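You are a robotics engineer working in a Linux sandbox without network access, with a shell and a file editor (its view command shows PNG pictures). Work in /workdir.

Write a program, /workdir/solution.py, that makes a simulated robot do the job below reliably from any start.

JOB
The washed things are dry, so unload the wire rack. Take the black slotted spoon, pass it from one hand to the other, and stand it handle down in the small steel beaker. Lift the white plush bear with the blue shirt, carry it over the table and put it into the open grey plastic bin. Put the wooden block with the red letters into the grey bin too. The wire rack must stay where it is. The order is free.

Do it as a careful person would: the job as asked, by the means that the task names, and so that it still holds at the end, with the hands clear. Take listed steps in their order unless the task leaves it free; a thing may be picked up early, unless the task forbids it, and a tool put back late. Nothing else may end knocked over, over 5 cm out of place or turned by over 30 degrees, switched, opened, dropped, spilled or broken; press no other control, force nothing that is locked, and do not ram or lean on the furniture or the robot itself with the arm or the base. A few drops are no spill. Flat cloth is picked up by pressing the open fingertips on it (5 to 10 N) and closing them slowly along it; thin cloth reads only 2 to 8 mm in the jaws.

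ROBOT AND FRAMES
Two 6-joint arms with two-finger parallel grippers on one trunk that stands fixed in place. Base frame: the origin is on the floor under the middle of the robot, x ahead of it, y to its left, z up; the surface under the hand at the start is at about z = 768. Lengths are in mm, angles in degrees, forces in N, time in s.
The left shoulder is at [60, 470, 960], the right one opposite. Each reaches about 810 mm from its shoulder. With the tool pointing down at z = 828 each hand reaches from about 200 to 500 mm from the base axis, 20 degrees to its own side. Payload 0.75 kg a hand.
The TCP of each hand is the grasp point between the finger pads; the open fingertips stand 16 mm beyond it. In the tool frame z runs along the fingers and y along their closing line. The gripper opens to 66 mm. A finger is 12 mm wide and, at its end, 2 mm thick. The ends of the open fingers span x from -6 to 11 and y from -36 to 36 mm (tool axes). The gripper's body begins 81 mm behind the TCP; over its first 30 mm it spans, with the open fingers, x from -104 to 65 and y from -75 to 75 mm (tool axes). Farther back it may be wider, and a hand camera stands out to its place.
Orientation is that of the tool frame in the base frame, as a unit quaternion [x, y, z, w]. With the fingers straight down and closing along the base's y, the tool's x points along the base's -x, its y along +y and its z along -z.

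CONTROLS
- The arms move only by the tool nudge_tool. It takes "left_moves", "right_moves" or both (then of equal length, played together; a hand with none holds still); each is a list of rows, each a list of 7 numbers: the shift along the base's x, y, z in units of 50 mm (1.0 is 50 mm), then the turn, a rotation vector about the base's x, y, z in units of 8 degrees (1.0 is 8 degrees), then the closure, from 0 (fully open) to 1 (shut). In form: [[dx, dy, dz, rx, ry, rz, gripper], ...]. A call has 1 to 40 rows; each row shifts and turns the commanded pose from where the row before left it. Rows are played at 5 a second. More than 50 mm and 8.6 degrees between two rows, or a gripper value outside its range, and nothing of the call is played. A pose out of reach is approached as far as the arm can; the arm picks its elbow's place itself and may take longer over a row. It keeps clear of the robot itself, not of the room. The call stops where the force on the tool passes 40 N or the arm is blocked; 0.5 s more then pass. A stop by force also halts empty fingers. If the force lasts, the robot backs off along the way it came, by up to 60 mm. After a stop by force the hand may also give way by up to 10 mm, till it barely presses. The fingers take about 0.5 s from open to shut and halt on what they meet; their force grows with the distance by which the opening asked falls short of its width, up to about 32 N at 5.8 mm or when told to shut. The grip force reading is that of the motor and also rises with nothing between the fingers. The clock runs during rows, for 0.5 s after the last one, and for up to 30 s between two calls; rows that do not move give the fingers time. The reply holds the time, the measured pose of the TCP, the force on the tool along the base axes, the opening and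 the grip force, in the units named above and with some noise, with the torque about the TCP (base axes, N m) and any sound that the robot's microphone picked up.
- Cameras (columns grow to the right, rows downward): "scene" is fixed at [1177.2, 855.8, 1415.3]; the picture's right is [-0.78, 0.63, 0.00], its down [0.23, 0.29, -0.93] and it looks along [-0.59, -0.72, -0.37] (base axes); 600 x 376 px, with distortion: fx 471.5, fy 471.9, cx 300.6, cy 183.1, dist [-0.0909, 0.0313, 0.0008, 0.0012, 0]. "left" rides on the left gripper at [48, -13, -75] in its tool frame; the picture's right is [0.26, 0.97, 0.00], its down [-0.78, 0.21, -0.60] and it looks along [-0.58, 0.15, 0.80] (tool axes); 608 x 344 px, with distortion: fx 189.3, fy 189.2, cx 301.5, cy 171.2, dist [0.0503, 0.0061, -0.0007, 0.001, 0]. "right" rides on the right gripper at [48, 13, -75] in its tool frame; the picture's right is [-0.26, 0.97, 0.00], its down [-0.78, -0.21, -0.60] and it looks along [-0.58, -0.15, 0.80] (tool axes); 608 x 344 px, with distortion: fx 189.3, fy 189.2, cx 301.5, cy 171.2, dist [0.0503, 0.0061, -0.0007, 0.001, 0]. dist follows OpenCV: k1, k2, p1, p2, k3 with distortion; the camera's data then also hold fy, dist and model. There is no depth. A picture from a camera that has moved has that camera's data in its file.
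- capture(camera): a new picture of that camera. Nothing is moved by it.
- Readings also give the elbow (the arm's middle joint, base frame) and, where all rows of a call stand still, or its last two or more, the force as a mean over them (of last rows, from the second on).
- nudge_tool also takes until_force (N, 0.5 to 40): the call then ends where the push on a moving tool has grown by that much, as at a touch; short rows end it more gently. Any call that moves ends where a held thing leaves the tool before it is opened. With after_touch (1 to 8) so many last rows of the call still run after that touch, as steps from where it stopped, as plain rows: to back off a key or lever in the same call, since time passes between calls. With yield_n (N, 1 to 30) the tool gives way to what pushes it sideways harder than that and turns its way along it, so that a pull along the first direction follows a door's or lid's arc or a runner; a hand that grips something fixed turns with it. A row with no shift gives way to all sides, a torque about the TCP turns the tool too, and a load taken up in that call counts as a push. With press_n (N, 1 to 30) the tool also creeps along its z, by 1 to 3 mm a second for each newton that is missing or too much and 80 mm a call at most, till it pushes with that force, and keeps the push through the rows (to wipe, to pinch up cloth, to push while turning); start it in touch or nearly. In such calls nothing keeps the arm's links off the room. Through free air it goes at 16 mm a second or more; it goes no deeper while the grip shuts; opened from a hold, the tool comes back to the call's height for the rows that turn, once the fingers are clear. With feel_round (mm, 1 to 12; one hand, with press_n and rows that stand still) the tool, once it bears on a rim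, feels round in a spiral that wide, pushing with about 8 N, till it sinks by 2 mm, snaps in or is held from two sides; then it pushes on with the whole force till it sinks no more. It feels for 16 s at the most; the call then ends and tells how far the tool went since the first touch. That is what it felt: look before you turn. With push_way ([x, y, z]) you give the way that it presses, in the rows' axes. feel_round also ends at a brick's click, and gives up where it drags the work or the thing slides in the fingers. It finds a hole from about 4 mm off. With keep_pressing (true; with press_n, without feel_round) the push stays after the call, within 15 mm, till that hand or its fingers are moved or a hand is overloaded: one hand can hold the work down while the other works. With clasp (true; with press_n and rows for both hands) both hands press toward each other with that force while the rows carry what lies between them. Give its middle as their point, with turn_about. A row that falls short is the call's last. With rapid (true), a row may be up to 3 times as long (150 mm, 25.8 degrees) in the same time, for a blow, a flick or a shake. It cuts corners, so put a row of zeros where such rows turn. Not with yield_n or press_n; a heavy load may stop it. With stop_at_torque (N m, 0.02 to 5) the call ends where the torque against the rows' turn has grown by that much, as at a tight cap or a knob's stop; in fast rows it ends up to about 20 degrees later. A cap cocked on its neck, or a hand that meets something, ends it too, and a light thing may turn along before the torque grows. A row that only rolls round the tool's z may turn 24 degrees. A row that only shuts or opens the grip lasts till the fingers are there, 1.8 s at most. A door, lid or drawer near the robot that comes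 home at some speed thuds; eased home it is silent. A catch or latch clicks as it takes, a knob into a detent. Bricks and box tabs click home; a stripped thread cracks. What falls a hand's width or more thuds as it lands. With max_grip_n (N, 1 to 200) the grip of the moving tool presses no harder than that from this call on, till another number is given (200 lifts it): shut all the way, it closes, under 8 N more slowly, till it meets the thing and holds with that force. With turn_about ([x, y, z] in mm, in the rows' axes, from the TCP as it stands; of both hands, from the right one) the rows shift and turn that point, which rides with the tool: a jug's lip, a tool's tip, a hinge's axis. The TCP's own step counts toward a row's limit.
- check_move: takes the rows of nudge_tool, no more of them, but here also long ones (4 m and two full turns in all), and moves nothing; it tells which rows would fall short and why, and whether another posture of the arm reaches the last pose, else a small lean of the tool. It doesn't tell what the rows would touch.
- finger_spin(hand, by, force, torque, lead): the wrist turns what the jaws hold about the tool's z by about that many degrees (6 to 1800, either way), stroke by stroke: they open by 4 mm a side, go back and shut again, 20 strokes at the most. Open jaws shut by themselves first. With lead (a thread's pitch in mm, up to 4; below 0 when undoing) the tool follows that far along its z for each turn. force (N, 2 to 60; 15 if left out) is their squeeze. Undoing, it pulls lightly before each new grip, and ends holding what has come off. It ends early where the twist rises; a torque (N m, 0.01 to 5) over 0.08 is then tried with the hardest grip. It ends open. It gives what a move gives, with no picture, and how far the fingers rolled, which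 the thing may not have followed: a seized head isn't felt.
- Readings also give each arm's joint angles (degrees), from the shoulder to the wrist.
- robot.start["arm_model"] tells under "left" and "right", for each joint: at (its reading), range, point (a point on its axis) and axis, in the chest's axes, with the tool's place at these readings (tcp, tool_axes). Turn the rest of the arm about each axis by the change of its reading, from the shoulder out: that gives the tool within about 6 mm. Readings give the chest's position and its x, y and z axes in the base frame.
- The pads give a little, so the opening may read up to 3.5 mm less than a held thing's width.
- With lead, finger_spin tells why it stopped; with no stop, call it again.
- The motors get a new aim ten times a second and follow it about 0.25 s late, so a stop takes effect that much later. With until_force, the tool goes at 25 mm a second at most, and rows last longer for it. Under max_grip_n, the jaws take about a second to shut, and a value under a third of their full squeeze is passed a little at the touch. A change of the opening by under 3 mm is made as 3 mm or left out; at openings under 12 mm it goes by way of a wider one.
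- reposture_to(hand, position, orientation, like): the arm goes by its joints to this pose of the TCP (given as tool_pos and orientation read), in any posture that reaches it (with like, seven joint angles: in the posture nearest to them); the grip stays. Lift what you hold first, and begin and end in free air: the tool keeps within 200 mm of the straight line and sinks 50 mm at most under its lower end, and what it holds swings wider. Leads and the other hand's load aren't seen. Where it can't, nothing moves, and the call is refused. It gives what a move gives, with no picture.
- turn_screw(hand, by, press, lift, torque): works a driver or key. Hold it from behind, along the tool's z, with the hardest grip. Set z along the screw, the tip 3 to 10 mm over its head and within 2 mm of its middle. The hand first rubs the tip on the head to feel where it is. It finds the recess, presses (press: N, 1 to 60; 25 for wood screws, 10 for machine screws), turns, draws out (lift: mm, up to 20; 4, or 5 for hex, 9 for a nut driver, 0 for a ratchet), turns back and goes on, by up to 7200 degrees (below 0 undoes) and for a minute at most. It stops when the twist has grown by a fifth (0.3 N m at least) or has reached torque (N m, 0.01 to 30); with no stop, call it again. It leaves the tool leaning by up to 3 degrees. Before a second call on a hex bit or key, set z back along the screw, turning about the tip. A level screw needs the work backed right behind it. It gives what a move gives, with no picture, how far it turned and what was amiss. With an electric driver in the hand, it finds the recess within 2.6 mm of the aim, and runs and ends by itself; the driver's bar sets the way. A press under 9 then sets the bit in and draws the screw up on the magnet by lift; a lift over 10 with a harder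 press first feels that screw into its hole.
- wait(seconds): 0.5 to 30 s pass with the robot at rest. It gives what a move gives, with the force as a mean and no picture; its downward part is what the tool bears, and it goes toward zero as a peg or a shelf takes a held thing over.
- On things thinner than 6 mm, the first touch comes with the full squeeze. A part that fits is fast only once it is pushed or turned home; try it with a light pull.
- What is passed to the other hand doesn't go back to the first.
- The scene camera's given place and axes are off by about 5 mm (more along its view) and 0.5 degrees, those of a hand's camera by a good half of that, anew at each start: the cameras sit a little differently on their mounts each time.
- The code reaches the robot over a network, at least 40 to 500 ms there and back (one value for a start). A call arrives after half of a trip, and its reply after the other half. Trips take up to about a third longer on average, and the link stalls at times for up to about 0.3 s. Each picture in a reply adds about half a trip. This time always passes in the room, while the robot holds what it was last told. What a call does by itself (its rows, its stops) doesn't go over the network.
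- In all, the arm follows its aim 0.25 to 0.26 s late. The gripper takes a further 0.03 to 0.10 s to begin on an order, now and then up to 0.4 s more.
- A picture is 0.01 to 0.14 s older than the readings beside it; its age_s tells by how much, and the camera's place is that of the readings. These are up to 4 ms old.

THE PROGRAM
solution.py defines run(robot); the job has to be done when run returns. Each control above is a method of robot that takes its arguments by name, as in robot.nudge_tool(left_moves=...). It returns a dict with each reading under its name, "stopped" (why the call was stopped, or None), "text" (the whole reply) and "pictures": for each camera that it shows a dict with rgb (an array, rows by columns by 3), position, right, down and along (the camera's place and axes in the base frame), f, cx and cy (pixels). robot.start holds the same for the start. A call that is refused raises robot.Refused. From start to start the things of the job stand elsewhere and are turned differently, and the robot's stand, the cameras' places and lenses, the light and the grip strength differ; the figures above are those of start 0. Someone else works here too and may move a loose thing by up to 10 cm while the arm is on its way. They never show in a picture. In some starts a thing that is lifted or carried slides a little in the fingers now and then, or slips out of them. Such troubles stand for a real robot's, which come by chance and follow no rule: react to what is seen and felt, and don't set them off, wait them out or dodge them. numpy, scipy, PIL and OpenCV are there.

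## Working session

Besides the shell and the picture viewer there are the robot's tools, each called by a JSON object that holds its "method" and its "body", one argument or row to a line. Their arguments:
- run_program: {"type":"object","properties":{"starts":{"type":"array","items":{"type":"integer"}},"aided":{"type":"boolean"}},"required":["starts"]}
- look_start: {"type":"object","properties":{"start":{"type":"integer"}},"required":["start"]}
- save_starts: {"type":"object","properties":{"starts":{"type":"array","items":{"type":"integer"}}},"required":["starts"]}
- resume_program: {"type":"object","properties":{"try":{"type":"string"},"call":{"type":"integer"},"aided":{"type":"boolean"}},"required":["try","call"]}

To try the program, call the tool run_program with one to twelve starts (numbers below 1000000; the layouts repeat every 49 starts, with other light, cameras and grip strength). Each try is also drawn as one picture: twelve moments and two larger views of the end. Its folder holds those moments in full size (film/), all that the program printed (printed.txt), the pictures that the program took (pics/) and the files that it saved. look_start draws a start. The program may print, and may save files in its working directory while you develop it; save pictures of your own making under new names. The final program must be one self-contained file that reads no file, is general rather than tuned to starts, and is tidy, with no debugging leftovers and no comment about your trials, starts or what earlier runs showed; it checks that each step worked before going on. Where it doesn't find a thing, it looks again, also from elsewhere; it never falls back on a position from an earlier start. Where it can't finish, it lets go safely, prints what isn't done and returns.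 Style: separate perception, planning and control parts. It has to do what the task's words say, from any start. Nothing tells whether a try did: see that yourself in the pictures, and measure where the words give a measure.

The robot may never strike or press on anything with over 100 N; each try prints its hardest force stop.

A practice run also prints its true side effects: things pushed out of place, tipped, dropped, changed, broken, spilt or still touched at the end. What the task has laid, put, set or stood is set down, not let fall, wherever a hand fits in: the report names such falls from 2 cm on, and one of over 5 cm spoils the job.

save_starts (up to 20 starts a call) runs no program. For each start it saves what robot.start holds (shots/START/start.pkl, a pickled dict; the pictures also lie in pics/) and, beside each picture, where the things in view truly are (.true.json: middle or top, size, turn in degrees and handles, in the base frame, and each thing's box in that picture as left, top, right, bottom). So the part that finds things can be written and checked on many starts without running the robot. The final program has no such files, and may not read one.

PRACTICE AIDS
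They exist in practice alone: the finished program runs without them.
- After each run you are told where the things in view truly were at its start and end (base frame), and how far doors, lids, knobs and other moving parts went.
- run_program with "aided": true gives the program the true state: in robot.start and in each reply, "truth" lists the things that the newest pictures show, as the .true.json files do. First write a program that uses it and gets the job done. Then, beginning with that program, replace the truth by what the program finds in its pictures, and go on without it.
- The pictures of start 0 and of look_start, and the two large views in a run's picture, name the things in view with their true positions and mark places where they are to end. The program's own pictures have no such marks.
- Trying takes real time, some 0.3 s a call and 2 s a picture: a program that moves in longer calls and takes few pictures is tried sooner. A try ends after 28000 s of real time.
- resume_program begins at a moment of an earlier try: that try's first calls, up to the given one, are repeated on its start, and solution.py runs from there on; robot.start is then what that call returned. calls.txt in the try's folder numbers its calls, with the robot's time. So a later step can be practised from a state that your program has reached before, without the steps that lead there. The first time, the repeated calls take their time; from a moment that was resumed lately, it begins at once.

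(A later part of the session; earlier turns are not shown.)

```bash
cd /workdir; cat src/50_job.py
```

```text
# ---------------------------------------------------------------- the job

ATTEMPTS = 5  # at each step
MOVED, STRAYED = 130, 330  # how far from its last place a thing is sought at first, and at most


class Job:
    """The right hand empties the rack; the left hand watches the bin for it and takes the spoon over."""

    def __init__(self, robot):
        self.body = Body(robot)
        self.places = self.body.places
        self.right, self.left = (self.body.hands[side] for side in SIDES)
        self.handled, self.passed = set(), False

    # ------------------------------------------------------------ finding things

    def find_landmark(self):
        """Find the rack with the scene camera, or else with those of the hands."""
        body = self.body
        for camera in ("scene", "scene", *SIDES):
            if camera in SIDES:
                body.hands[camera].travel(body.hands[camera].plan.lookout(np.zeros(3)))
            found = find_rack(body.look(camera), least=0.22)
            if found:
                body.rack, body.scene_pose = found[0], found[1] if camera == "scene" else None
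                return
        raise Trouble("the rack is not to be seen")

    def get_bearings(self):
        """Calibrate both hands on the rack, and find all the things."""
        body = self.body
        views = [body.look(camera) for camera in ("scene", *SIDES)]
        self.park(self.left)
        views.append(body.look(self.left.side))
        views.append(self.view_from(self.right, body.rack.apply(RACK_POINTS * [1, 1, 0]), 400, BIN.leans))
        for thing in (BEAR, BLOCK, SPOON):
            seen = find(thing, views, body.rack.p, 220)
            DEBUG("hint", thing, seen)
            if seen.fits:
                self.places[thing] = seen.pose
            else:
                self.locate(self.right, thing, seen.pose)
        for hand, thing in ((self.right, BIN), (self.left, BEAKER)):
            beside = body.rack.shifted([0, np.sign(hand.plan.shoulder[1]) * 380, thing.rest])
            seen = find(thing, views, beside.p, STRAYED)
            DEBUG("hint", thing, seen)
            self.locate(hand, thing, seen.pose if seen.fits else beside)

    def park(self, hand):
        """Take an empty hand out of the other's way."""
        pose = hand.plan.lookout(self.body.rack.p)
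        if not hand.thing and not hand.near(pose, 40):
            hand.travel(pose)

    def view_from(self, hand, points, distance, leans, tried=(), room=NOTHING):
        """Move a hand to where its camera sees these points, and look. room is where the other hand is going to be."""
        body = self.body
        frame = body.view(hand.side, body.robot.start["pictures"][hand.side], own_only=True)
        obstacles, blockers = np.r_[body.obstacles(hand), room], room if len(room) else body.other(hand).skin
        wish = frame, points, distance, leans, obstacles, blockers, tried
        hand.travel(hand.plan.viewpoint(hand.pose, hand.bulk, body.cruise, *wish))
        return body.look(hand.side)

    def spot(self, thing, views, near, radius=MOVED):
        """Seek a thing in these views and note its place; False if it isn't surely seen."""
        seen = find(thing, views, near, radius)
        DEBUG("spot", thing, seen)
        if seen.sure:
            self.places[thing] = seen.pose
        return seen.sure

    def spot_others(self, thing, view):
        """Note anew the places of the other things that a view takes in."""
        for other, place in list(self.places.items()):
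            if other is not thing and view.sees(place.apply(other.skin)).mean() > 0.8:
                self.spot(other, [view], place.p)

    def locate(self, hand, thing, place=None):
        """Look at a thing's last place. If it isn't there, look by turns at the likest match and at unseen ground."""
        place = place or self.places.get(thing) or self.body.rack
        last, tried, sought, distance = at_height(place.p, TABLE), [], [], thing.distance
        ground = last + grid(*[np.arange(-STRAYED, STRAYED + 1, 30)] * 2, [0])
        unseen = sorted(ground[ground[:, 0] > TABLE_FRONT + 40], key=lambda point: norm(point - last))
        for attempt in range(8):
            view = self.view_from(hand, place.apply(thing.skin), distance, thing.leans, tried)
            if self.spot(thing, [view], place.p):
                return view
            tried.append(hand.pose)
            unseen = [point for point, seen in zip(unseen, view.sees(np.array(unseen))) if not seen] or [last]
            guess = find(thing, [view, self.body.look("scene")], last, STRAYED)
            DEBUG("hint", thing, guess)
            promising = guess.sure or (attempt % 2 == 0 and guess.contrast > thing.clearly / 2)
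            if promising and sum(norm(guess.pose.p - other) < 50 for other in sought) < 2:
                place, distance = guess.pose, thing.distance
                sought.append(place.p)
            else:
                place, distance = Pose(unseen[0] + thing.rest * UP), 400
        raise Trouble(f"the {thing.name} is not to be seen")

    def survey(self, hand, thing):
        """Find a thing from several sides, since it may have fallen and lean on something."""
        place, views, tried = self.places[thing], [], []
        beaker = self.places[BEAKER].apply(BEAKER.skin[::5]) if BEAKER in self.places else NOTHING
        for _ in range(6):
            view = self.view_from(hand, place.apply(thing.skin), 1.2 * thing.distance, thing.leans, tried)
            views = views[-2:] + [view.without(beaker)]
            tried.append(hand.pose)
            seen = max((find(thing, views, place.p, 180, stance) for stance in thing.stances), key=lambda s: s.total)
            DEBUG("spot", thing, seen)
            DEBUG("second", seen.second)
            place = seen.pose if seen.fits else place
            if len(views) > 2 and seen.second > 0.75 * thing.clearly:
                self.places[thing] = place
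                return view
        return self.locate(hand, thing)

    def confirm(self, hand, thing, planned):
        """Look at a thing from close by. Gives its shift from the planned place, or None if it needs a new plan."""
        place = self.places[thing]
        seen = follow(thing, [(self.body.look(hand.side), place)], Pose(), [2, 2, 4, 5, 5, 2])
        DEBUG("confirm", thing, seen, place)
        place = place @ seen.pose
        change = place.minus(planned)
        if not seen.fits or norm(change[3:]) > 15 or abs(change[2]) > 12:
            return None
        self.places[thing] = place
        return flat(change[3:])

    def stays(self, thing, views, seeker):
        """Tell if a thing still is at its place in these views. If it isn't, the seeker finds the new one."""
        last = self.places[thing]
        seen = find(thing, views, last.p, MOVED)
        DEBUG("hint", thing, seen)
        still = seen.contrast > thing.clearly / 3 and thing.apart(seen.pose, last) < 20
        if seen.sure:
            self.places[thing] = seen.pose
        elif not still:
            self.locate(seeker, thing)
        return still

    def measure_held(self, hand, views, spread):
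        """Find how the spoon lies in a hand, unless it is hidden in all these views."""
        sights, pivot = [(view, hand.pose) for view in views], hand.held.local(PAD) * [1, 0, 0]
        if max(view.sees((hand.pose @ hand.held).apply(SPOON.handle)).mean() for view in views) < 0.2:
            return
        seen = follow(SPOON, sights, hand.held, spread, pivot)
        DEBUG("held", SPOON, seen, hand.pose, hand)
        if seen.contrast < 0.75:
            farther = follow(SPOON, sights, hand.held, 2.5 * np.array(spread), pivot)
            DEBUG("held", SPOON, farther, hand.pose, hand)
            if farther.contrast > seen.contrast + 0.05:
                seen = farther
        if not seen.fits:
            raise Trouble(f"the spoon is not to be seen in the {hand.side} hand")
        hand.held = seen.pose

    # ------------------------------------------------------------ taking and putting

    def pick(self, hand, thing, grips):
        """Take a thing from where it lies and lift it clear."""
        body = self.body
        self.park(body.other(hand))
        for _ in range(3):
            view = self.survey(hand, thing) if thing in self.handled else self.locate(hand, thing)
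            self.handled.add(thing)
            self.spot_others(thing, view)
            place = self.places[thing]
            above, grip = hand.plan.grasp(thing, place, grips, body.obstacles(hand, but=[thing]))
            hand.travel(above)
            hand.settle(above, within=6, tries=1)
            shift = self.confirm(hand, thing, place)
            if shift is None:
                continue
            hand.creep(backed(grip, 55).shifted(shift), pace=STEADY)
            hand.settle(backed(grip, 55).shifted(shift), tries=2)
            shift = self.confirm(hand, thing, place)
            if shift is not None:
                break
            hand.go(above)
        else:
            raise Trouble(f"the {thing.name} doesn't stay in view")
        hand.opening = thing.opening
        short = hand.ease(grip.shifted(shift))
        DEBUG("eased", hand, grip.shifted(shift))
        if short > 12:
            raise Trouble(f"something keeps the {hand.side} hand from the {thing.name}")
        hand.take(thing, self.places[thing])
        DEBUG("took", hand)
        self.rise(hand)

    def rise(self, hand):
        """Bring a hand up to the cruising height, if it is below. What would catch on the rack is let go."""
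        bulk, now = hand.bulk, hand.pose
        if bulk.lowest(now) > CRUISE - 30:
            return
        try:
            path = hand.plan.lift(now, bulk, (now @ hand.held).R[:, 0], self.body.obstacles(hand))
        except NoRoom:
            if hand.thing is SPOON and bulk.lowest(now) < TABLE + 20:
                self.places[SPOON] = now @ hand.held
                hand.release(SPOON.opening)
                raise
            path = [backed(now, 40), bulk.raised(backed(now, 100), CRUISE)]
        hand.go(*path, pace=SLOW)
        hand.settle(path[-1], within=10, tries=1)

    def set_down(self, hand, above, down):
        """Lower a held thing till it rests, let it go, and draw the hand back."""
        thing = hand.thing
        short = hand.ease(down.shifted(-3 * UP), within=4)
        DEBUG("eased", hand, down)
        if short > 45:
            raise Trouble(f"something keeps the {thing.name} from coming down")
        self.places[thing] = hand.pose @ hand.held
        hand.release(thing.opening)
        hand.go(above, pace=STEADY)
        hand.release()

    def put_in_bin(self, hand):
        """Carry a held thing over a free spot of the bin, see that the bin is still there, and set it down."""
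        body, thing = self.body, hand.thing
        for attempt in range(4):
            box = self.places[BIN]
            berths = [(at_height(box.apply(spot), TABLE + BIN.floor), yaw_of(box.R[:, 0]) + yaw)
                      for spot, yaw in thing.berths()]
            wish = hand.pose, hand.bulk, thing, hand.held, berths, range(-32, 33, 8)
            try:
                above, down = hand.plan.drop_off(*wish, body.obstacles())
            except NoRoom:
                above, down = hand.plan.drop_off(*wish, body.obstacles(but=[BEAR, BLOCK]))
            hand.travel(above)
            hand.settle(above, within=6, tries=1)
            if attempt == 0:
                self.view_from(self.left, box.apply(BIN.skin), BIN.distance, (30, 45, 55))
            if self.stays(BIN, [body.look(camera) for camera in ("scene", *SIDES)], self.left):
                hand.creep(above.toward(down, 0.7), pace=STEADY)
                return self.set_down(hand, above, down)
            self.spot_others(BIN, body.look(self.left.side))
        raise Trouble("the bin doesn't stay in view")

    def stow(self, thing):
        """Bring a thing from the rack into the bin, and see that it lies there."""
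        hand = self.right
        if BIN not in self.places:
            self.locate(hand, BIN)
        if hand.thing is not thing:
            self.pick(hand, thing, thing.grips())
        self.put_in_bin(hand)
        self.locate(hand, thing)
        if not BIN.holds(self.places[BIN], self.places[thing].p):
            raise Trouble(f"the {thing.name} is not in the bin")

    # ------------------------------------------------------------ the spoon

    def pass_spoon(self):
        """Hold the spoon out by its handle, and take it by its head."""
        body, giver, taker = self.body, self.right, self.left
        self.park(taker)
        giver.held = SPOON.seated(giver.held, giver.width)
        offer, flip = taker.plan.handover(giver.plan, giver.held, body.obstacles())
        giver.travel(offer)
        taker.travel(taker.plan.receive(giver.pose @ giver.held, flip)[0])
        self.measure_held(giver, [body.look(side) for side in SIDES], [14, 10, 3, 6, 2, 4])
        spoon = giver.pose @ giver.held
        _, before, grip = taker.plan.receive(spoon, flip)
        try:
            taker.go(backed(grip, 110), before, pace=STEADY)
            taker.settle(before, tries=2)
            short = taker.ease(grip, within=3)
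            DEBUG("eased", taker, grip)
            if short > 12:
                raise Trouble("something keeps the left hand from the spoon")
            taker.take(SPOON, spoon)
        except Trouble:
            taker.go(backed(grip, 110), pace=STEADY)
            raise
        DEBUG("took", taker)
        self.passed = True
        giver.release()
        giver.go(backed(giver.pose, 110), pace=STEADY)
        taker.check_hold()
        self.measure_held(taker, [body.look(side) for side in SIDES], [6, 8, 8, 5, 4, 3])

    def carrying(self, spoon):
        """The left hand's pose that gives the spoon this pose from the beaker's mouth."""
        return spoon.shifted(self.places[BEAKER].p) @ self.left.held.inv()

    def line_up(self):
        """Bring the spoon beside the beaker while the right hand watches. Gives the spoon's poses from there on."""
        body, hand, watcher = self.body, self.left, self.right
        if BEAKER not in self.places:
            self.locate(watcher, BEAKER)
        for _ in range(3):
            beaker = self.places[BEAKER]
            course = hand.plan.insertion(hand.pose, Bulk(hand.width), hand.held, beaker.p, body.obstacles())
            path = [self.carrying(spoon) for spoon in course]
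            handles = [(pose @ hand.held).apply(SPOON.pieces[0][::3]) for pose in path[:2]]
            watched = np.concatenate([beaker.apply(BEAKER.skin[::5]), *handles])
            room = np.concatenate([pose.apply(Bulk(hand.width).skin) for pose in path[:3]])
            self.view_from(watcher, watched, 310, (15, 0, 30, 45), room=room)
            hand.travel(path[0])
            hand.settle(path[0], within=6, tries=1)
            views = [body.look(side) for side in SIDES]
            if self.stays(BEAKER, views[:1], watcher):
                self.measure_held(hand, views, [4, 5, 8, 6, 3, 2])
                return course[1:]
        raise Trouble("the beaker doesn't stay in view")

    def hover(self, over):
        """Hold the spoon over the beaker till a new look at both shows them in line."""
        hand = self.left
        for _ in range(3):
            hand.settle(self.carrying(over))
            DEBUG("eased", hand, self.carrying(over))
            views = [self.body.look(side) for side in SIDES]
            if not self.stays(BEAKER, views[:1], self.right):
                break
            beaker = self.places[BEAKER].apply(BEAKER.skin[::5])
            self.measure_held(hand, [view.without(beaker) for view in views], [2, 2, 3, 3, 1, 1])
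            if hand.near(self.carrying(over), 12):
                return
        raise Trouble("the spoon and the beaker don't stay in line")

    def lower(self, over, inside, bottom):
        """Feel the spoon down to the beaker's floor, and see that the beaker is still round it."""
        hand = self.left
        path = [self.carrying(spoon) for spoon in (over, inside, inside.toward(bottom, 0.5), bottom)]
        for step, pose in enumerate(path[1:]):
            short = hand.ease(pose, within=5)
            DEBUG("eased", hand, pose)
            if short > 20:
                hand.creep(*path[step::-1])
                raise Trouble("something keeps the spoon out of the beaker")
        seen = find(BEAKER, [self.body.look(self.right.side)], self.places[BEAKER].p, MOVED)
        DEBUG("hint", BEAKER, seen)
        if seen.sure and BEAKER.apart(seen.pose, self.places[BEAKER]) > 30:
            hand.creep(*path[::-1])
            raise Trouble("the beaker has been moved")

    def stand_spoon(self):
        """Lower the spoon into the beaker, let it go there, and draw the hand back."""
        hand = self.left
        over, inside, bottom = self.line_up()
        try:
            self.hover(over)
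            self.lower(over, inside, bottom)
        except Trouble:
            if hand.thing:
                raise
        self.places[SPOON] = bottom.shifted(self.places[BEAKER].p)
        hand.release()
        hand.go(backed(hand.pose, 60), pace=SLOW)
        hand.go(backed(hand.pose, 40))

    def spoon_stands(self):
        """Tell if two views show the spoon upright in the beaker; if need be, look from several sides."""
        if tilt_of(self.places[SPOON].R[:, 0]) > 45:
            return False
        beaker, tried = self.places[BEAKER], []
        views = [self.body.look(camera) for camera in ("scene", *SIDES)]
        for _ in range(3):
            seen = find_standing(views, beaker)
            DEBUG("stands", SPOON, seen)
            DEBUG("second", seen.second)
            if seen.second > 0.7:
                return True
            tried.append(self.left.pose)
            views.append(self.view_from(self.left, beaker.apply(BEAKER.skin) + 100 * UP, 280, BEAKER.leans, tried))
        return find_standing(views, beaker).second > 0.7

    def move_spoon(self):
        """Bring the spoon from wherever it is into the beaker. Once it is passed, only the left hand takes it."""
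        if not self.passed:
            if not self.right.thing:
                self.pick(self.right, SPOON, SPOON.grips())
            self.pass_spoon()
        elif not self.left.thing:
            if self.spoon_stands():
                return
            self.pick(self.left, SPOON, SPOON.neck_grips() + SPOON.grips())
        if SPOON.by_handle(self.left.held):
            self.let_go()
            self.pick(self.left, SPOON, SPOON.neck_grips())
        self.stand_spoon()
        if not self.spoon_stands():
            raise Trouble("the spoon doesn't stand in the beaker")

    # ------------------------------------------------------------ the whole

    def attempt(self, step, *arguments):
        """Do a step, trying again after a trouble. True if it is done."""
        for _ in range(ATTEMPTS):
            try:
                self.recover()
                step(*arguments)
                return True
            except (Trouble, self.body.robot.Refused) as trouble:
                print("Trouble:", trouble)
        return False

    def recover(self):
        """Open the empty hands, and bring both up to where they move freely."""
        for hand in (self.left, self.right):
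            if not hand.thing and hand.opening < OPENING:
                hand.release()
            if self.body.rack:
                self.rise(hand)

    def let_go(self):
        """Set down on the table whatever a hand still holds."""
        for hand in (self.left, self.right):
            if hand.thing:
                self.park(self.body.other(hand))
                shoulder = hand.plan.shoulder
                spots = grid([400, 480, 560], np.sign(shoulder[1]) * np.arange(0, 700, 80), [TABLE])
                berths = [(spot, yaw_of(shoulder - spot) + yaw) for spot in spots for yaw in (-50, -25, 0, 25, 50)]
                above, down = hand.plan.drop_off(hand.pose, hand.bulk, hand.thing, hand.held, berths,
                                                 range(-60, 61, 15), self.body.obstacles(hand))
                hand.travel(above)
                self.set_down(hand, above, down)

    def do(self):
        """Go through the steps, and tell which of them aren't done."""
        steps = {"bear into the bin": (self.stow, BEAR), "block into the bin": (self.stow, BLOCK),
                 "spoon into the beaker": (self.move_spoon,)}
        undone = list(steps)
        if self.attempt(self.find_landmark):
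            self.attempt(self.get_bearings)
            for name, step in steps.items():
                if self.attempt(*step):
                    undone.remove(name)
                elif not self.attempt(self.let_go):
                    break
        print("Not done: " + ", ".join(undone) if undone else "All done.")


def run(robot):
    Job(robot).do()
```

```bash
cd /workdir; cat dev/faults.py; cat dev/logwrap.py; cat dev/show.py; cat dev/t_far.py; cat dev/build.sh; cat /tmp/plan.py; cat /tmp/res.py
```

```text
# ---- development only: practise the recovery steps
def _start_no(start):
    import glob
    for f in glob.glob('/workdir/shots/*/start.pkl'):
        s = _pickle.load(open(f, 'rb'))
        if np.allclose(s['pictures']['scene']['position'], start['pictures']['scene']['position'], atol=0.05): return int(f.split('/')[-2])
def _drop(hand):
    th = hand.thing; print('    FAULT drop', th.name, hand.side, hand.pose.p)
    for g in (0.0, 1.0):
        r = hand.body.robot.nudge_tool(**{hand.side + '_moves': [[0, 0, 0, 0, 0, 0, g]] * 3}); hand.body.note(r)
    hand.check_hold()
def _faults(job):
    no = _start_no(job.body.robot.start); todo = list(PLAN.get(no, [])); rng = np.random.default_rng(no); print('    FAULT plan', no, todo)
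    def due(*key):
        for t in todo:
            if t[:len(key)] == key: todo.remove(t); return t[len(key):] or (None,)
    def misplace(th, d=None):
        step = (d or rng.uniform(40, 100)) * heading(rng.uniform(0, 360)); job.places[th] = job.places[th].twisted(np.r_[0, 0, rng.uniform(-20, 20) * (th is not BEAKER), step]); print('    FAULT belief', th.name, step)
    for hand in (job.left, job.right):
        def travel(pose, hand=hand, plain=hand.travel):
            if hand.thing:
                d = due('drop', hand.thing.name, hand.side)
                if d:
                    way = hand.plan.route(hand.pose, pose, hand.bulk, hand.body.cruise); k = int(round(d[0] * len(way)))
                    if k: hand.go(*way[:k], pace=STEADY)
                    _drop(hand)
            plain(pose)
        hand.travel = travel
        def take(thing, place, hand=hand, plain=hand.take):
            plain(thing, place)
            d = due('low', thing.name, hand.side)
            if d: hand.go(hand.pose.shifted(UP * d[0]), pace=SLOW); _drop(hand)
        hand.take = take
    def locate(hand, thing, place=None, plain=job.locate):
        if thing in job.places and place is None and (d := due('before', thing.name)): misplace(thing, *d)
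        view = plain(hand, thing, place)
        if place is None and (d := due('after', thing.name)): misplace(thing, *d)
        return view
    job.locate = locate
    if due('skip'): job.stow = lambda thing: None
    def put_in_bin(hand, plain=job.put_in_bin):
        if d := due('bin', hand.thing.name): misplace(BIN, *d)
        plain(hand)
    job.put_in_bin = put_in_bin
    def line_up(plain=job.line_up):
        if d := due('beaker', 'line'): misplace(BEAKER, *d)
        return plain()
    job.line_up = line_up
    def hover(over, plain=job.hover):
        if d := due('beaker', 'hover'): misplace(BEAKER, *d)
        return plain(over)
    job.hover = hover
FAULTS = _faults


# ---- development only: record the run
import pickle as _pickle, time as _time
np.set_printoptions(precision=1, suppress=True, linewidth=200)
VIEWS = []; EVENTS = []; _G = {}; _LINES = []; FAULTS = None
import builtins as _b, re as _re
def print(*a):
    l = ' '.join(str(x) for x in a); _LINES.append(l)
    m = _re.search(r'TRUTH .* (\[[^\]]*\]) -> (\[[^\]]*\])', l)
    if m and np.abs(np.array(eval(m[1])) - eval(m[2])).max() > (4 if 'rack' in l or 'beaker' in l or 'bin' in l else 24) or (not l.startswith(' ') and not l.startswith('cpu')) or 'FAULT' in l or 'rack moved' in l or 'text:' in l:
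        _b.print(l[:170] if l.startswith(' ') or 'rec' not in _G else '[%d] %s' % (len(_G['rec'].log) - 1, l))
_NAMES = {'beaker':'steel beaker','bin':'grey toy bin','block':'letter block','spoon':'slotted spoon','bear':'plush toy'}
def _truth(rep):
    for t in rep.get('truth') or []:
        if 'centre' in t and t['name'] in list(_NAMES.values()) + ['wire rack']:
            T = _G['T']; old = T.get(t['name'])
            b = _G.get('body'); heldn = [_NAMES[h.thing.name] for h in b.hands.values() if h.thing] if b else []
            if old and np.abs(np.array(t['centre']) - old['centre']).max() > 2.5 and t['name'] not in heldn:
                print('    [%d] TRUTH %s' % (len(_G['rec'].log) - 1, t['name']), old['centre'], '->', t['centre'], t.get('yaw'), t.get('tilt'))
            T[t['name']] = t; _G['T0'].setdefault(t['name'], t)
def _true_pose(th):
    T = _G['T']; n = _NAMES[th.name]
    if n not in T or 'W' not in _G: return None
    t = T[n]; c = np.array(t['centre']); W = _G['W']
    if th is BEAR:
        k = np.array(t['corners']); ax = unit(flat(k[:2].mean(0) - k[2:].mean(0))); return W @ Pose(c + ax * 0, turn([0, 0, yaw_of(ax)]))
    if th is SPOON: return W @ Pose(c, turn([0, 0, t['yaw'] - 90]))
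    if th is not BLOCK: c[2] = TABLE + th.rest
    return W @ Pose(c, turn([0, 0, t['yaw']]))
def DEBUG(what, *a):
    if what == 'note': a[0].shown, a[0].in_view = a[1:]; return
    if 'rec' not in _G: return
    n = len(_G['rec'].log) - 1; b = _G['body']; tt = [r[2]['t'] for r in _G['rec'].log if 't' in r[2]][-1]
    if 'W' not in _G and b.rack is not None and 'wire rack' in _G['T0']:
        t = _G['T0']['wire rack']; _G['W'] = b.rack @ Pose(at_height(t['centre'], TABLE), turn([0, 0, t['yaw'] + 90])).inv()
    head = '  [%d %.0fs] %s' % (n, tt, what)
    if what == 'look' and isinstance(a[0], Body): a[0].look(a[1]); return
    if what in ('hint', 'spot', 'confirm', 'held', 'stands'):
        th, seen = a[:2]; pose = a[2] @ seen.pose if len(a) > 2 else seen.pose; t = _true_pose(th); e = ''
        if t is not None:
            dy = yaw_of(pose.R[:, 0]) - yaw_of(t.R[:, 0]); dy = (dy + th.period / 2) % th.period - th.period / 2 if th.period else 0
            e = 'err %s' % np.r_[(pose.apply([4, 0, -2]) if th is SPOON else pose.p) - t.p, dy]
        if what == 'held': e += ' change %s tip %s tilt %.0f/%s' % (seen.pose.minus(a[3].held)[:3], seen.pose.apply(SPOON.end), tilt_of(pose.R[:, 0]), _G['T'].get('slotted spoon', {}).get('tilt'))
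        print(head, th.name, 'c %.2f s %.2f v %.2f' % (seen.contrast, seen.shown, seen.in_view), 'sure' if seen.sure else 'fits' if seen.fits else 'NO', pose.p, e)
        EVENTS.append(dict(what=what, n=n, thing=th.name, pose=(pose.p, pose.R), view=len(VIEWS) - 1, true=None if t is None else (t.p, t.R)))
    elif what == 'eased': print(head, a[0].side, a[0].pose.minus(a[1]), 'F', np.array([r[2] for r in _G['rec'].log if 't' in r[2]][-1][a[0].side + '_wrist_force']))
    elif what == 'took': print(head, a[0].side, 'width', a[0].width, a[0].held.p)
    elif isinstance(a[0], Planner):
        pl, cost, path, bulk, ob = a
        if what not in ('look', 'rise') or cost > 3:
            print(head, pl.side, 'cost %.1f gap %.0f' % (cost, min(bulk.gap(p, ob) for p in path)), pl.calibration.joints(pl.side, path[-1]).round().astype(int), 'z', (path[-1].R[:, 2] * 100).round().astype(int))
    else: print(head, *a)
class _Rec:
    def __init__(s, r):
        s._r = r; s.start = r.start; s.Refused = r.Refused; s.log = [('start', {}, dict(r.start))]
    def __getattr__(s, name):
        def call(**kw):
            rep = getattr(s._r, name)(**kw); s.log.append((name, kw, dict(rep))); _truth(rep); _snap(len(s.log) - 1)
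            if rep.get('stopped'): print('    [%d] stopped:' % (len(s.log) - 1), rep['stopped'][:150])
            for l in rep.get('text', '').split('\n'):
                if ':' in l and l.split(':')[0].split('_')[0].split()[0] not in ('t', 'left', 'right', 'chest', 'stops', 'stopped') or (':' not in l and l not in ('taken', '')):
                    print('    [%d] text:' % (len(s.log) - 1), l[:200])
            return rep
        return call
_look = Body.look
def _look2(self, side, *a, **k):
    _G['body'] = self
    v = _look(self, side, *a, **k)
    VIEWS.append(dict(n=len(self.robot.log) - 1, side=side, pose=(v.pose.p, v.pose.R), fitted=getattr(v, 'fitted', None), rack=(self.rack.p, self.rack.R) if self.rack is not None else None,
                      hands={h: (x.pose.p, x.pose.R, x.width) for h, x in self.hands.items()}, clear=np.packbits(v.clear > .5)))
    return v
Body.look = _look2
STATES = {}; RESUME = None
def _snap(n):
    j = _G.get('job')
    if not j or j.body.rack is None: return
    b = j.body; P = lambda p: None if p is None else (p.p, p.R)
    STATES[n] = dict(state=b.calibration.state, cov=b.calibration.covariance, rack=P(b.rack), scene=P(b.scene_pose), places={t.name: P(p) for t, p in b.places.items()},
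                     hands={s: (P(h.aim), h.opening, h.thing and h.thing.name, P(h.held)) for s, h in b.hands.items()}, passed=j.passed)
def run(robot):
    rec = _Rec(robot); _G.clear(); _G.update(rec=rec, T={}, T0={}); VIEWS.clear(); EVENTS.clear(); STATES.clear(); t0 = _time.process_time()
    try:
        if RESUME:
            log, _, _, states = _pickle.load(open('/workdir/runs/%s/log.pkl' % RESUME[0], 'rb')); s = states[RESUME[1]]
            now = rec.start; rec.start = log[0][2]; rec.log[0] = ('start', {}, {**rec.start, **{k: v for k, v in now.items() if k != 'pictures'}})
            for entry in log[:RESUME[1] + 1]:
                for t in entry[2].get('truth') or []: _G['T'][t['name']] = t; _G['T0'].setdefault(t['name'], t)
            job = _G['job'] = Job(rec); b = _G['body'] = job.body; P = lambda p: None if p is None else Pose(*p); TH = {t.name: t for t in (BEAKER, BIN, BLOCK, BEAR, SPOON)}
            b.note(now if 'left_width' in now else [e[2] for e in log[:RESUME[1] + 1] if 'left_width' in e[2]][-1])
            b.calibration.adopt(s['state']); b.calibration.covariance = s['cov']; b.rack, b.scene_pose = P(s['rack']), P(s['scene']); job.passed = s['passed']
            b.places.update({TH[n]: P(p) for n, p in s['places'].items()})
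            for side, (aim, opening, thing, held) in s['hands'].items():
                h = b.hands[side]; h.aim, h.opening, h.thing, h.held = P(aim), opening, TH.get(thing), P(held)
            RESUME[2](job)
        else:
            _truth(robot.start); job = _G['job'] = Job(rec)
            if FAULTS: FAULTS(job)
            job.do()
    finally:
        _pickle.dump((rec.log, VIEWS, EVENTS, STATES), open('log.pkl', 'wb'))
        print('cpu %.0f s' % (_time.process_time() - t0)); open('debug.txt', 'w').write('\n'.join(_LINES) + '\n'); _LINES.clear()
# show.py run event-index... : pictures that a sighting used, with the fit drawn
import sys; sys.path.insert(0,'/workdir/dev')
from t_find import *
TH={t.name:t for t in (BEAKER,BIN,BLOCK,BEAR,SPOON)}
def events(run): return pickle.load(open('/workdir/runs/'+run+'/log.pkl','rb'))[2]
def used(e,V):
    k=e['view']; vs=[V[k]]
    while k>0 and V[k-1].n==V[k].n-1 and len(vs)<3: k-=1; vs.insert(0,V[k])
    return vs
def tile(v,th,pose,label,mask=True):
    im=cv2.cvtColor(v.rgb,4).copy()
    if mask:
        cs,_=cv2.findContours((v.clear<.5).astype(np.uint8),cv2.RETR_LIST,cv2.CHAIN_APPROX_NONE); cv2.drawContours(im,cs,-1,(200,120,0),1)
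    if th: draw(im,v,th,pose)
    cv2.putText(im,label,(3,338),0,.5,(0,255,255)); return im[:344] if im.shape[0]<=344 else im[16:360]
if __name__=='__main__':
    ims=[]
    for a in sys.argv[1:]:
        if 'start' in a: run=a; log,V=load(run); E=events(run); continue
        n=int(a); es=[e for e in E if e['n']==n]
        if not es: v=[v for v in V if v.n==n][0]; ims.append(tile(v,None,None,'%d %s'%(n,v.side))); continue
        for v in used(es[0],V):
            im=tile(v,TH[es[0]['thing']],Pose(*es[0]['pose']),'%d %s'%(v.n,v.side))
            ims.append(im)
    montage(ims,3,'/workdir/view/a.png')
# wide search for a thing in the first views of runs
import sys; sys.path.insert(0,'/workdir/dev')
from show import *
import core, pickle, os
def gather(th):
    out=[]
    for run in sorted(glob.glob('/workdir/runs/0*')):
        run=run.split('/')[-1]
        if int(run[:3])<14: continue
        try: log,V=load(run); E=events(run)
        except Exception as e: continue
        es=[e for e in E if e['thing']==th.name and e['what']=='hint' and e['true'] is not None]
        if not es: continue
        e=es[0]; vs=[v for v in V if v.n<=e['n']][-5:]
        rack=pickle.load(open('/workdir/runs/'+run+'/log.pkl','rb'))[1][e['view']]['rack']
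        out.append((run,vs,Pose(*e['true']),Pose(*rack)))
    return out
if __name__=='__main__':
    th=TH[sys.argv[1]]; C=gather(th); ok=0
    for run,vs,t,rack in C:
        f=find(th,vs,rack.p,220); e=err(th,f.pose,t); good=norm(e[:2])<15; ok+=good
        if not good or f.contrast<0.3: print(run,'c %.2f'%f.contrast,e)
    print(ok,len(C))
#!/bin/bash
# build.sh [extra files...] : joins src/*.py (and extras) into solution.py; with no extras the DEBUG lines are dropped
cd /workdir
if [ $# -eq 0 ]; then cat src/[0-9]*.py | grep -v '^ *DEBUG(' > solution.py; else cat src/[0-9]*.py "$@" > solution.py; fi
(cat src/[0-9]*.py; echo; echo 'def DEBUG(*a): pass') > dev/core.py
PLAN = {
 37: [('drop','spoon','left',0.0)],
 42: [('drop','spoon','left',0.0)],
 49: [('drop','spoon','left',0.6)],
 52: [('drop','spoon','left',0.8)],
 53: [('drop','spoon','left',0.3)],
 54: [('drop','spoon','left',0.5)],
}
RESUME = ('009_start2', 118, lambda job: print(job.attempt(job.move_spoon)))
```

```bash
cd /workdir; cat src/40_control.py; cat src/30_plan.py
```

```text
# ---------------------------------------------------------------- control

FAST, STEADY, SLOW = (38.0, 8.0), (24.0, 7.0), (10.0, 3.0)  # mm and degrees a row
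STRETCHED = 20.0  # the elbow reads less than this when the arm is about straight


class Hand:
    """One arm and its gripper, moved in true poses.

    aim and read are the commanded and the measured pose, as the robot has them. thing is what the hand holds,
    and held is that thing's pose in the tool frame.
    """

    def __init__(self, body, side):
        self.body, self.side, self.plan = body, side, Planner(body.calibration, side)
        self.opening, self.thing, self.held = OPENING, None, Pose()
        self.note(body.robot.start)
        self.aim = self.read

    def note(self, reply):
        axes = Rotation.from_quat(reply[self.side + "_orientation"]).as_matrix()
        self.read = Pose(reply[self.side + "_tool_pos"], axes)
        self.width, self.elbow = reply[self.side + "_width"], reply[self.side + "_joint angles"][3]

    @property
    def pose(self):
        return self.body.calibration.true(self.side, self.read)

    @property
    def bulk(self):
        return Bulk(self.width, self.thing, self.held)

    @property
    def links(self):
        """Points on the upper arm, and points on the forearm."""
        return [(np.linspace(*ends, 10)[:, None] + grid(*[[-28, 28]] * 3)).reshape(-1, 3)
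                for ends in self.body.arms[self.side].links(self.pose)]

    @property
    def skin(self):
        return np.concatenate([self.pose.apply(self.bulk.skin), *self.links])

    def play(self, aims, pace, rest=1, **options):
        """Send the commanded pose through these aims. True if it was stopped or fell short."""
        rows, last = [], self.aim
        for aim in aims:
            twist = aim.minus(last)
            count = max(1, int(np.ceil(max(norm(twist[3:]) / pace[0], norm(twist[:3]) / pace[1]))))
            rows += [np.r_[twist[3:] / 50, twist[:3] / 8] / count] * count
            last = aim
        rows = [[*map(float, row), 1 - self.opening / OPENING] for row in rows + [np.zeros(6)] * rest]
        self.aim, stopped = last, None
        while rows and not stopped:
            reply = self.body.robot.nudge_tool(**{self.side + "_moves": rows[:40]}, **options)
            self.body.note(reply)
            rows, stopped = rows[40:], reply["stopped"] or "out of reach" in reply["text"]
        lag = self.aim.minus(self.read)
        if stopped or norm(lag[3:]) > 32 or norm(lag[:3]) > 9:
            self.aim = self.read
        self.check_hold()
        return bool(stopped)

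    def check_hold(self):
        """Notice when the fingers have shut on nothing; the thing is then expected right below."""
        if self.thing and self.width < self.thing.widths[0]:
            thing, self.thing = self.thing, None
            self.body.places[thing] = Pose(at_height(self.pose.apply(self.held.p), TABLE + thing.rest))
            raise Trouble(f"the {thing.name} has slipped out of the {self.side} hand")

    def go(self, *poses, pace=FAST):
        """Move through true poses in free air. The joints' friction can set off a stop, so it goes on after one."""
        for _ in range(3):
            if not self.play([self.body.calibration.reading(self.side, pose) for pose in poses], pace):
                return
            misses = [pose.minus(self.pose) for pose in poses]
            nearest = np.argmin([4 * norm(miss[:3]) + norm(miss[3:]) for miss in misses])
            poses, pace = poses[nearest:], STEADY if pace is FAST else SLOW
        raise Trouble(f"the {self.side} arm is blocked")

    def bend_elbow(self):
        """A stretched elbow may fold the wrong way and stick, unless the hand turns under as it is drawn in."""
        for _ in range(3):
            if self.elbow > STRETCHED:
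                return
            wrist = self.body.arms[self.side].links(self.read)[1, 1]
            outward = unit(wrist - self.plan.shoulder)
            under = unit(np.cross(UP, outward))
            steps = ((0, 2.5), (6, 2), (12, -15))
            self.play([self.read.twisted(np.r_[angle * under, out * outward], wrist) for angle, out in steps], SLOW)
        raise Trouble(f"the {self.side} elbow doesn't bend")

    def travel(self, pose):
        """Go to a pose, over everything that stands on the table."""
        self.bend_elbow()
        self.go(*self.plan.route(self.pose, pose, self.bulk, self.body.cruise), pace=STEADY if self.thing else FAST)

    def creep(self, *poses, pace=SLOW, **options):
        """Short moves that keep up the lead which the command has over the joints. True if a touch ended them."""
        lead = self.aim.minus(self.read)
        aims = [self.body.calibration.reading(self.side, pose).twisted(lead) for pose in poses]
        return self.play(aims, pace, **options)

    def near(self, pose, within):
        miss = pose.minus(self.pose)
        return norm(miss[3:]) < within and norm(miss[:3]) < within / 2

    def settle(self, pose, within=3.0, tries=3):
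        """Make up for what the soft joints fall short of a pose."""
        for _ in range(tries):
            if not self.near(pose, within):
                self.creep(pose)

    def ease(self, pose, within=2.0):
        """Feel the way to a pose; it ends early where something holds the hand back. Gives the distance left."""
        stalls, force = 0, 20
        for _ in range(7):
            before = self.pose
            touched = self.creep(pose, until_force=force)
            force = min(force + 9 * touched, 38)  # the joints' friction can feel like a touch
            stalls = stalls + 1 + touched if norm(self.pose.p - before.p) < 1 else 0
            if self.near(pose, within) or stalls >= 3:
                break
        return norm(pose.p - self.pose.p)

    def grip(self, opening):
        self.opening = opening
        self.play([], SLOW, rest=3)

    def take(self, thing, place):
        """Close on a thing at this place and check that it is in the fingers."""
        self.grip(0)
        if not thing.widths[0] <= self.width <= thing.widths[1]:
            self.grip(OPENING)
            raise Trouble(f"the {self.side} hand has missed the {thing.name}")
        self.thing, self.held = thing, thing.seated(self.pose.inv() @ place, self.width)
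        self.body.places.pop(thing, None)

    def release(self, opening=OPENING):
        self.thing = None
        self.grip(opening)


class Body:
    """The robot with both hands and its cameras, and where it last saw the rack and the things that lie about."""

    def __init__(self, robot):
        self.robot, self.rack, self.scene_pose, self.places = robot, None, None, {}
        self.arms = {side: Kinematics(robot.start, side) for side in SIDES}
        self.calibration = Calibration(self.arms)
        self.hands = {side: Hand(self, side) for side in SIDES}

    def note(self, reply):
        for hand in self.hands.values():
            hand.note(reply)

    def other(self, hand):
        return self.hands[SIDES[1 - SIDES.index(hand.side)]]

    @property
    def cruise(self):
        """The height above which a hand passes over everything on the table."""
        return max([CRUISE] + [place.apply(thing.skin)[:, 2].max() + 30 for thing, place in self.places.items()])

    def obstacles(self, hand=None, but=()):
        """Points on the robot's plinth, on all that stands on the table and, for a hand, on the other arm."""
        points = [place.apply(thing.core * thing.skin) for thing, place in self.places.items() if thing not in but]
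        arm = self.other(hand).skin if hand else NOTHING
        return np.concatenate([PLINTH, self.rack.apply(RACK_POINTS), arm, *points])

    def view(self, camera, picture, own_only=False):
        """A picture with the pose that its camera is thought to have, and with what the robot hides marked."""
        own = self.hands.get(camera)
        view = View(picture, self.calibration.camera(camera, own.read) if own else self.scene_pose)
        for hand in [own] if own_only else self.hands.values():
            parts = gripper_parts(hand.width)[:2 if hand is own else None]
            if hand.thing not in (None, SPOON):
                parts += [hand.held.apply(1.1 * piece[::3]) for piece in hand.thing.pieces]
            elif hand.thing and hand is own and SPOON.by_head(hand.held):
                parts.append(hand.held.apply(SPOON.pieces[1]))
            for part in parts:
                view.hide(hand.pose.apply(part), 3 if own else 2)
            if hand is not own:
                for link in hand.links:
                    view.hide(np.r_[link[:8], link[-8:]], 1)
        return view

    def look(self, camera):
        """A new view; that of a hand's camera also checks the calibration and the rack's place."""
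        picture = self.robot.capture(camera=camera)["pictures"][camera]
        view, hand = self.view(camera, picture), self.hands.get(camera)
        if hand and hand.width > 60:
            self.calibration.learn_mount(camera, view, hand.width)
            view.pose = self.calibration.camera(camera, hand.read)
        if hand and self.rack:
            self.align(hand, view)
        return view

    def align(self, hand, view):
        """Fit a hand's view to the rack. If the rack isn't where it was, it is sought anew."""
        rough = self.calibration.doubt(hand.side, hand.read) > 1.2
        fit = RackFit(view, self.rack, hand.pose.p, [5] * 3 + [15] * 3 if rough else [1] * 3 + [4] * 3, search=rough)
        if fit.good and self.calibration.learn_pose(hand.side, hand.read, fit):
            view.pose = fit.pose
        elif not rough and fit.seen > 150:
            found = find_rack(view, least=0.5)
            if found and norm(found[0].p - self.rack.p) < 130:
                spin = (yaw_of(found[0].R[:, 0]) - yaw_of(self.rack.R[:, 0]) + 90) % 180 - 90
                DEBUG("rack moved", found[0].minus(self.rack))
                self.rack, view.pose = self.rack.twisted(np.r_[0, 0, spin, found[0].p - self.rack.p]), found[1]


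# ---------------------------------------------------------------- planning

CRUISE = TABLE + 145  # what is above this passes over the rack, the bin and the empty beaker
TABLE_MIDDLE, TABLE_REACH = np.array([620, 0, TABLE]), [350, 900]  # this much surely is table
# The joint angles, as Kinematics counts them, that plans keep within, and how near to these it gets awkward.
JOINT_LIMITS = np.array([[-120, 120], [13, 150], [31, 155], [-165, 165], [15, 121], [-168, 168]])
JOINT_MARGINS = np.array([20, 8, 22, 60, 20, 25])


class Bulk:
    """The room that a gripper takes up, with what it holds, as convex pieces in the tool frame."""

    def __init__(self, width, thing=None, held=None):
        pieces = gripper_parts(width) + ([held.apply(piece) for piece in thing.pieces] if thing else [])
        planes = [np.unique(ConvexHull(piece).equations.round(4), axis=0) for piece in pieces]
        self.pieces, self.corners, self.planes = pieces, np.concatenate(pieces), np.concatenate(planes)
        self.firsts = np.cumsum([0] + [len(some) for some in planes[:-1]])
        self.box = self.corners.min(0) - 40, self.corners.max(0) + 40

    @cached_property
    def skin(self):
        middles = [(piece[:, None] + piece[None]).reshape(-1, 3) / 2 for piece in self.pieces if len(piece) <= 16]
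        return np.unique(np.concatenate([self.corners] + middles), axis=0)

    def lowest(self, pose):
        return pose.apply(self.corners)[:, 2].min()

    def gap(self, pose, obstacles):
        """The least distance to these points, up to 40; below zero if one is inside."""
        local = pose.local(obstacles)
        local = local[((local > self.box[0]) & (local < self.box[1])).all(1)]
        outside = local @ self.planes[:, :3].T + self.planes[:, 3]
        return np.maximum.reduceat(outside, self.firsts, axis=1).min(initial=40.0)

    def raised(self, pose, height):
        return pose.shifted(UP * max(height - self.lowest(pose), 0))


def backed(pose, distance):
    return pose.shifted(-distance * pose.R[:, 2])


def between(first, last, count):
    return [first.toward(last, share) for share in np.linspace(0, 1, count)]


def tilt_of(axis):
    return float(np.degrees(np.arccos(np.clip(axis[2], -1, 1))))


def blocked(eye, points, blockers):
    """For each point, whether the line of sight to it passes close by one of the blockers."""
    along = (blockers - eye) @ unit(points - eye).T
    aside = ((blockers - eye) ** 2).sum(1, keepdims=True) - along ** 2
    return ((aside < 20 ** 2) & (along > 0) & (along < np.linalg.norm(points - eye, axis=1) - 30)).any(0)


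class Trouble(Exception):
    """A step didn't go as planned."""


class NoRoom(Trouble):
    """The planner has found no way."""


class Planner:
    """Chooses paths of poses that an arm reaches at ease and that keep its gripper off everything."""

    def __init__(self, calibration, side):
        self.calibration, self.side = calibration, side
        self.shoulder = calibration.arms[side].shoulder

    def strain(self, pose):
        """0 well within the joints' limits, 1 for each joint at its limit, infinite beyond."""
        q = self.calibration.joints(self.side, pose)
        room = np.minimum(q - JOINT_LIMITS[:, 0], JOINT_LIMITS[:, 1] - q) / JOINT_MARGINS
        return np.inf if room.min() < 0 else float((np.maximum(1 - room, 0) ** 2).sum())

    def choose(self, purpose, options, bulk, obstacles, wanted=15.0, checks=6):
        """The best path of the options (cost, path), weighing strain and any gap under the wanted one."""
        best, least = None, 10.0
        for cost, path in sorted(options, key=lambda option: option[0]):
            if cost >= least:
                break
            cost += max(map(self.strain, path))
            if cost >= least:
                continue
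            poses = [pose for ends in zip(path, path[1:]) for pose in between(*ends, checks)] or path
            crowding = 0
            for pose in sorted(poses, key=lambda pose: pose.p[2]):
                gap = bulk.gap(pose, obstacles)
                crowding = max(crowding, 6 * max(1 - gap / wanted, 0) ** 2 if gap > 0 else np.inf)
                if cost + crowding >= least:
                    break
            else:
                best, least = path, cost + crowding
        if best is None:
            raise NoRoom(f"the {self.side} hand has no room or reach to {purpose}")
        DEBUG(purpose, self, least, best, bulk, obstacles)
        return best

    def route(self, first, last, bulk, height):
        """A way by the joints that stays above a height, but for a steep ramp from a lower end."""
        arm, (foot, *_) = self.calibration.arms[self.side], self.calibration.parts(self.side)
        q_first, q_last = (arm.inverse(foot.inv() @ pose) for pose in (first, last))
        count = int(max(abs(q_last - q_first).max() / 6.5, norm(last.p - first.p) / 33)) + 1
        poses = [foot @ arm.forward(q) for q in np.linspace(q_first, q_last, count + 1)]
        return [bulk.raised(poses[i], min(height, bulk.lowest(first) + 30 * i, bulk.lowest(last) + 30 * (count - i)))
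                for i in range(1, count)] + [last]

    def swing(self, first, last):
        """A cost for how far the joints must turn."""
        return abs(self.calibration.joints(self.side, first) - self.calibration.joints(self.side, last)).max() / 300

    def viewpoint(self, now, bulk, height, view, points, distance, leans, obstacles, blockers, tried):
        """A pose, unlike those tried, from which the camera sees the points past the fingers and against the table."""
        mount, sight, options = self.calibration.mount(self.side), turn([0, -12, 0]) @ UP, []
        middle, points = (points.min(0) + points.max(0)) / 2, points[::len(points) // 40 + 1]
        for yaw, lean, share in product(range(-180, 180, 20), leans, (0.85, 1, 1.25, 1.55, 1.9)):
            R = hand_axes(yaw, lean)
            pose = bulk.raised(Pose(middle - R @ (mount.p + share * distance * sight), R), height)
            camera = pose @ mount
            clear = sample(view.clear, view.project(points, camera))
            hidden = 1 - (clear * ~blocked(camera.p, points, blockers)).mean()
            rays = points - camera.p
            behind = camera.p + rays * (TABLE - camera.p[2]) / np.minimum(rays[:, 2:], -1)
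            astray = (abs(behind - TABLE_MIDDLE)[:, :2] > TABLE_REACH).any(1).mean()
            repeated = sum(norm(pose.p - other.p) < 120 and pose.R[:, 0] @ other.R[:, 0] > 0.5 for other in tried)
            cost = 8 * hidden + 3 * astray + 3 * repeated + ((lean - leans[0]) / 50) ** 2 + 1.5 * abs(share - 1)
            options.append((cost + self.swing(now, pose), [pose]))
        return self.choose("look", options, bulk, obstacles, wanted=40)[0]

    def grasp(self, thing, place, grips, obstacles):
        """The pose above a thing and the pose at it, where the fingers close on nothing else."""
        bulk, options = Bulk(thing.opening), []
        upright = place.R[:, 1 + abs(place.R[2, 1:]).argmax()]
        close_by = obstacles[np.linalg.norm(obstacles - place.p, axis=1) < 170]
        askew = [grip._replace(cost=grip.cost + 1.5 + abs(skew) / 30, yaw=grip.yaw + skew, roll=24)
                 for grip in grips for skew in range(-30, 31, 15)]
        for grip in grips + askew:
            point = place.apply(grip.point)
            for lean, roll in product(grip.leans, np.linspace(-grip.roll, grip.roll, 7)):
                R = hand_axes(yaw_of(place.R[:, 0]) + grip.yaw, lean, roll)
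                pose = bulk.raised(Pose(point - thing.sink * UP - R @ PAD, R), TABLE + 2)
                x, y, z = (pose.local(close_by) - PAD).T
                caught = (abs(x) < 10 + 0.3 * np.maximum(-z, 0)) & (abs(y) < thing.opening / 2) & (z > -70)
                shallower = 19 - z[caught].min(initial=19)
                pose = backed(pose, shallower)
                if (pose.local(point) - PAD)[2] < thing.leeway:
                    above = backed(pose, (CRUISE - 15 - bulk.lowest(pose)) / max(-R[2, 2], 0.6))
                    unseen = max((place.p - pose.p) @ R[:, 0], 0) / 20
                    awkward = norm([tilt_of(abs(upright @ R)) / 40, roll / grip.roll, shallower / 9]) ** 2
                    options.append((grip.cost + unseen + awkward, [above, pose]))
        return self.choose(f"take the {thing.name}", options, bulk, obstacles)

    def lift(self, now, bulk, along, obstacles):
        """A way up to the cruising height; a thing that sticks through the rack is first drawn out along its length."""
        options, inward = [], unit(flat(self.shoulder - now.p))
        side_steps = [np.zeros(3), *(7 * circle(6)), *(13 * circle(12))]
        for side_step, draw, drift in product(side_steps, range(-150, 151, 50), (0, 0.3, 0.6, 0.9)):
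            clear = now.shifted(side_step + 25 * UP)
            free = clear.shifted(draw * unit(flat(along)))
            top = free.shifted((UP + drift * inward) * max(CRUISE - bulk.lowest(free), 0))
            options.append((drift + norm(side_step) / 50 + abs(draw) ** 0.5 / 3, [clear, free, top]))
        return self.choose("rise", options, bulk, obstacles, wanted=22, checks=24)

    def drop_off(self, now, bulk, thing, held, berths, leans, obstacles):
        """The pose above one of the berths (a point to rest on and a yaw) and the pose that sets a held thing on it."""
        options = []
        for (spot, yaw), lean, roll in product(berths, leans, (-12, 0, 12)):
            R = hand_axes(0, lean, roll) @ held.R
            place = Pose(at_height(spot, TABLE - 50), turn((yaw - yaw_of(R[:, 0])) * UP) @ R)
            pose = bulk.raised(place @ held.inv(), spot[2])
            fall = max((pose @ held).p[2] - spot[2] - thing.rest, 0)
            cost = norm([tilt_of(abs(R[:, 2])) / 30, lean / 60, min(fall / 15, 2)]) ** 2 + self.swing(now, pose)
            for drift in (0, 0.35):
                way = UP + drift * unit(flat(self.shoulder - pose.p))
                options.append((cost + drift, [pose.shifted(way * (CRUISE - spot[2])), pose]))
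        return self.choose(f"set the {thing.name} down", options, bulk, obstacles, wanted=18)

    def receive(self, spoon, flip):
        """Poses that look at a spoon held out, stand before its head, and take the head flat between the pads."""
        # The handle comes to lie a little toward the camera's side, where it shows past the fingertips.
        R = turn([180 * flip, 0, 0]) @ np.array([[0, 0, -1], [-1, 0, 0], [0, 1, 0]]) @ turn([0, -10, 0])
        grip = spoon @ SPOON.bowl @ Pose(-R @ PAD, R)
        look = (grip @ Pose([35, 0, -130])).twisted(np.r_[55 * unit(np.cross(spoon.R[:, 0], UP)), 0, 0, 0], grip.p)
        return [look, backed(grip, 75), grip]

    def handover(self, giver, held, obstacles):
        """Where the giving hand holds the spoon out to this one, and which way up this hand takes it."""
        options, choices, toward = [], {}, np.sign(self.shoulder[1])
        giving, taking = Bulk(10, SPOON, held), Bulk(OPENING)
        roll = min((turn([angle, 0, 0]) for angle in range(0, 360, 90)), key=lambda R: R[2] @ held.R[2])
        places = product((400, 450, 500), (-40, 10, 60))
        for (x, y), yaw, rise, flip in product(places, (75, 90, 105, 120), (10, 20, 30, 40), (0, 1)):
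            spoon = Pose([x, toward * y, TABLE], turn(toward * yaw * UP) @ turn([0, -rise, 0]) @ roll)
            spoon = spoon.shifted(UP * (CRUISE - min(giving.lowest(spoon @ held.inv()),
                                                     taking.lowest(self.receive(spoon, flip)[-1]))))
            offer, path = spoon @ held.inv(), self.receive(spoon, flip)
            spin = abs(self.calibration.joints(self.side, path[-1])[5])
            options.append((giver.strain(offer) + ((rise - 25) / 30) ** 2 + (y / 100) ** 2 + spin / 300, path))
            choices[id(path)] = offer, flip
        return choices[id(self.choose("take the spoon over", options, taking, obstacles, wanted=30))]

    def insertion(self, now, bulk, held, mouth, obstacles):
        """The spoon's poses, from the beaker's mouth: handle beside it, over it, in it, and on the beaker's floor."""
        options, inward = [], unit(flat(self.shoulder - mouth))
        depth = BEAKER.rest - BEAKER.floor - 2
        for spin, tilt, bearing in product(range(0, 360, 15), (0, 6, 12, 18, 24), (-40, 0, 40)):
            way, path = turn(bearing * UP) @ inward, []
            for height, lean in ((45, tilt), (22, tilt), (-12, tilt), (-depth, min(tilt, 11))):
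                R = turn(lean * np.cross(UP, way)) @ turn(spin * UP) @ turn([0, -90, 0])
                end = mouth + height * UP + way * np.tan(np.radians(lean)) * (height if height > -depth else height / 2)
                path.append(Pose(end - R @ SPOON.end, R) @ held.inv())
            sideways = unit(flat(path[0].R[:, 1]))
            path[0] = path[0].shifted(55 * sideways * np.sign(sideways[0] * (480 - mouth[0])))
            options.append((((tilt - 3) / 14) ** 2 + abs(bearing) / 200 + self.swing(now, path[0]), path))
        return [(pose @ held).shifted(-mouth) for pose in self.choose("reach the beaker", options, bulk, obstacles)]

    def lookout(self, rack):
        """A pose out of the other hand's way, from which the camera watches the rack and what is behind it."""
        side = np.sign(self.shoulder[1])
        return Pose([400, side * max(side * rack[1] + 360, 280), TABLE + 320], hand_axes(-side * 85, 38))
```

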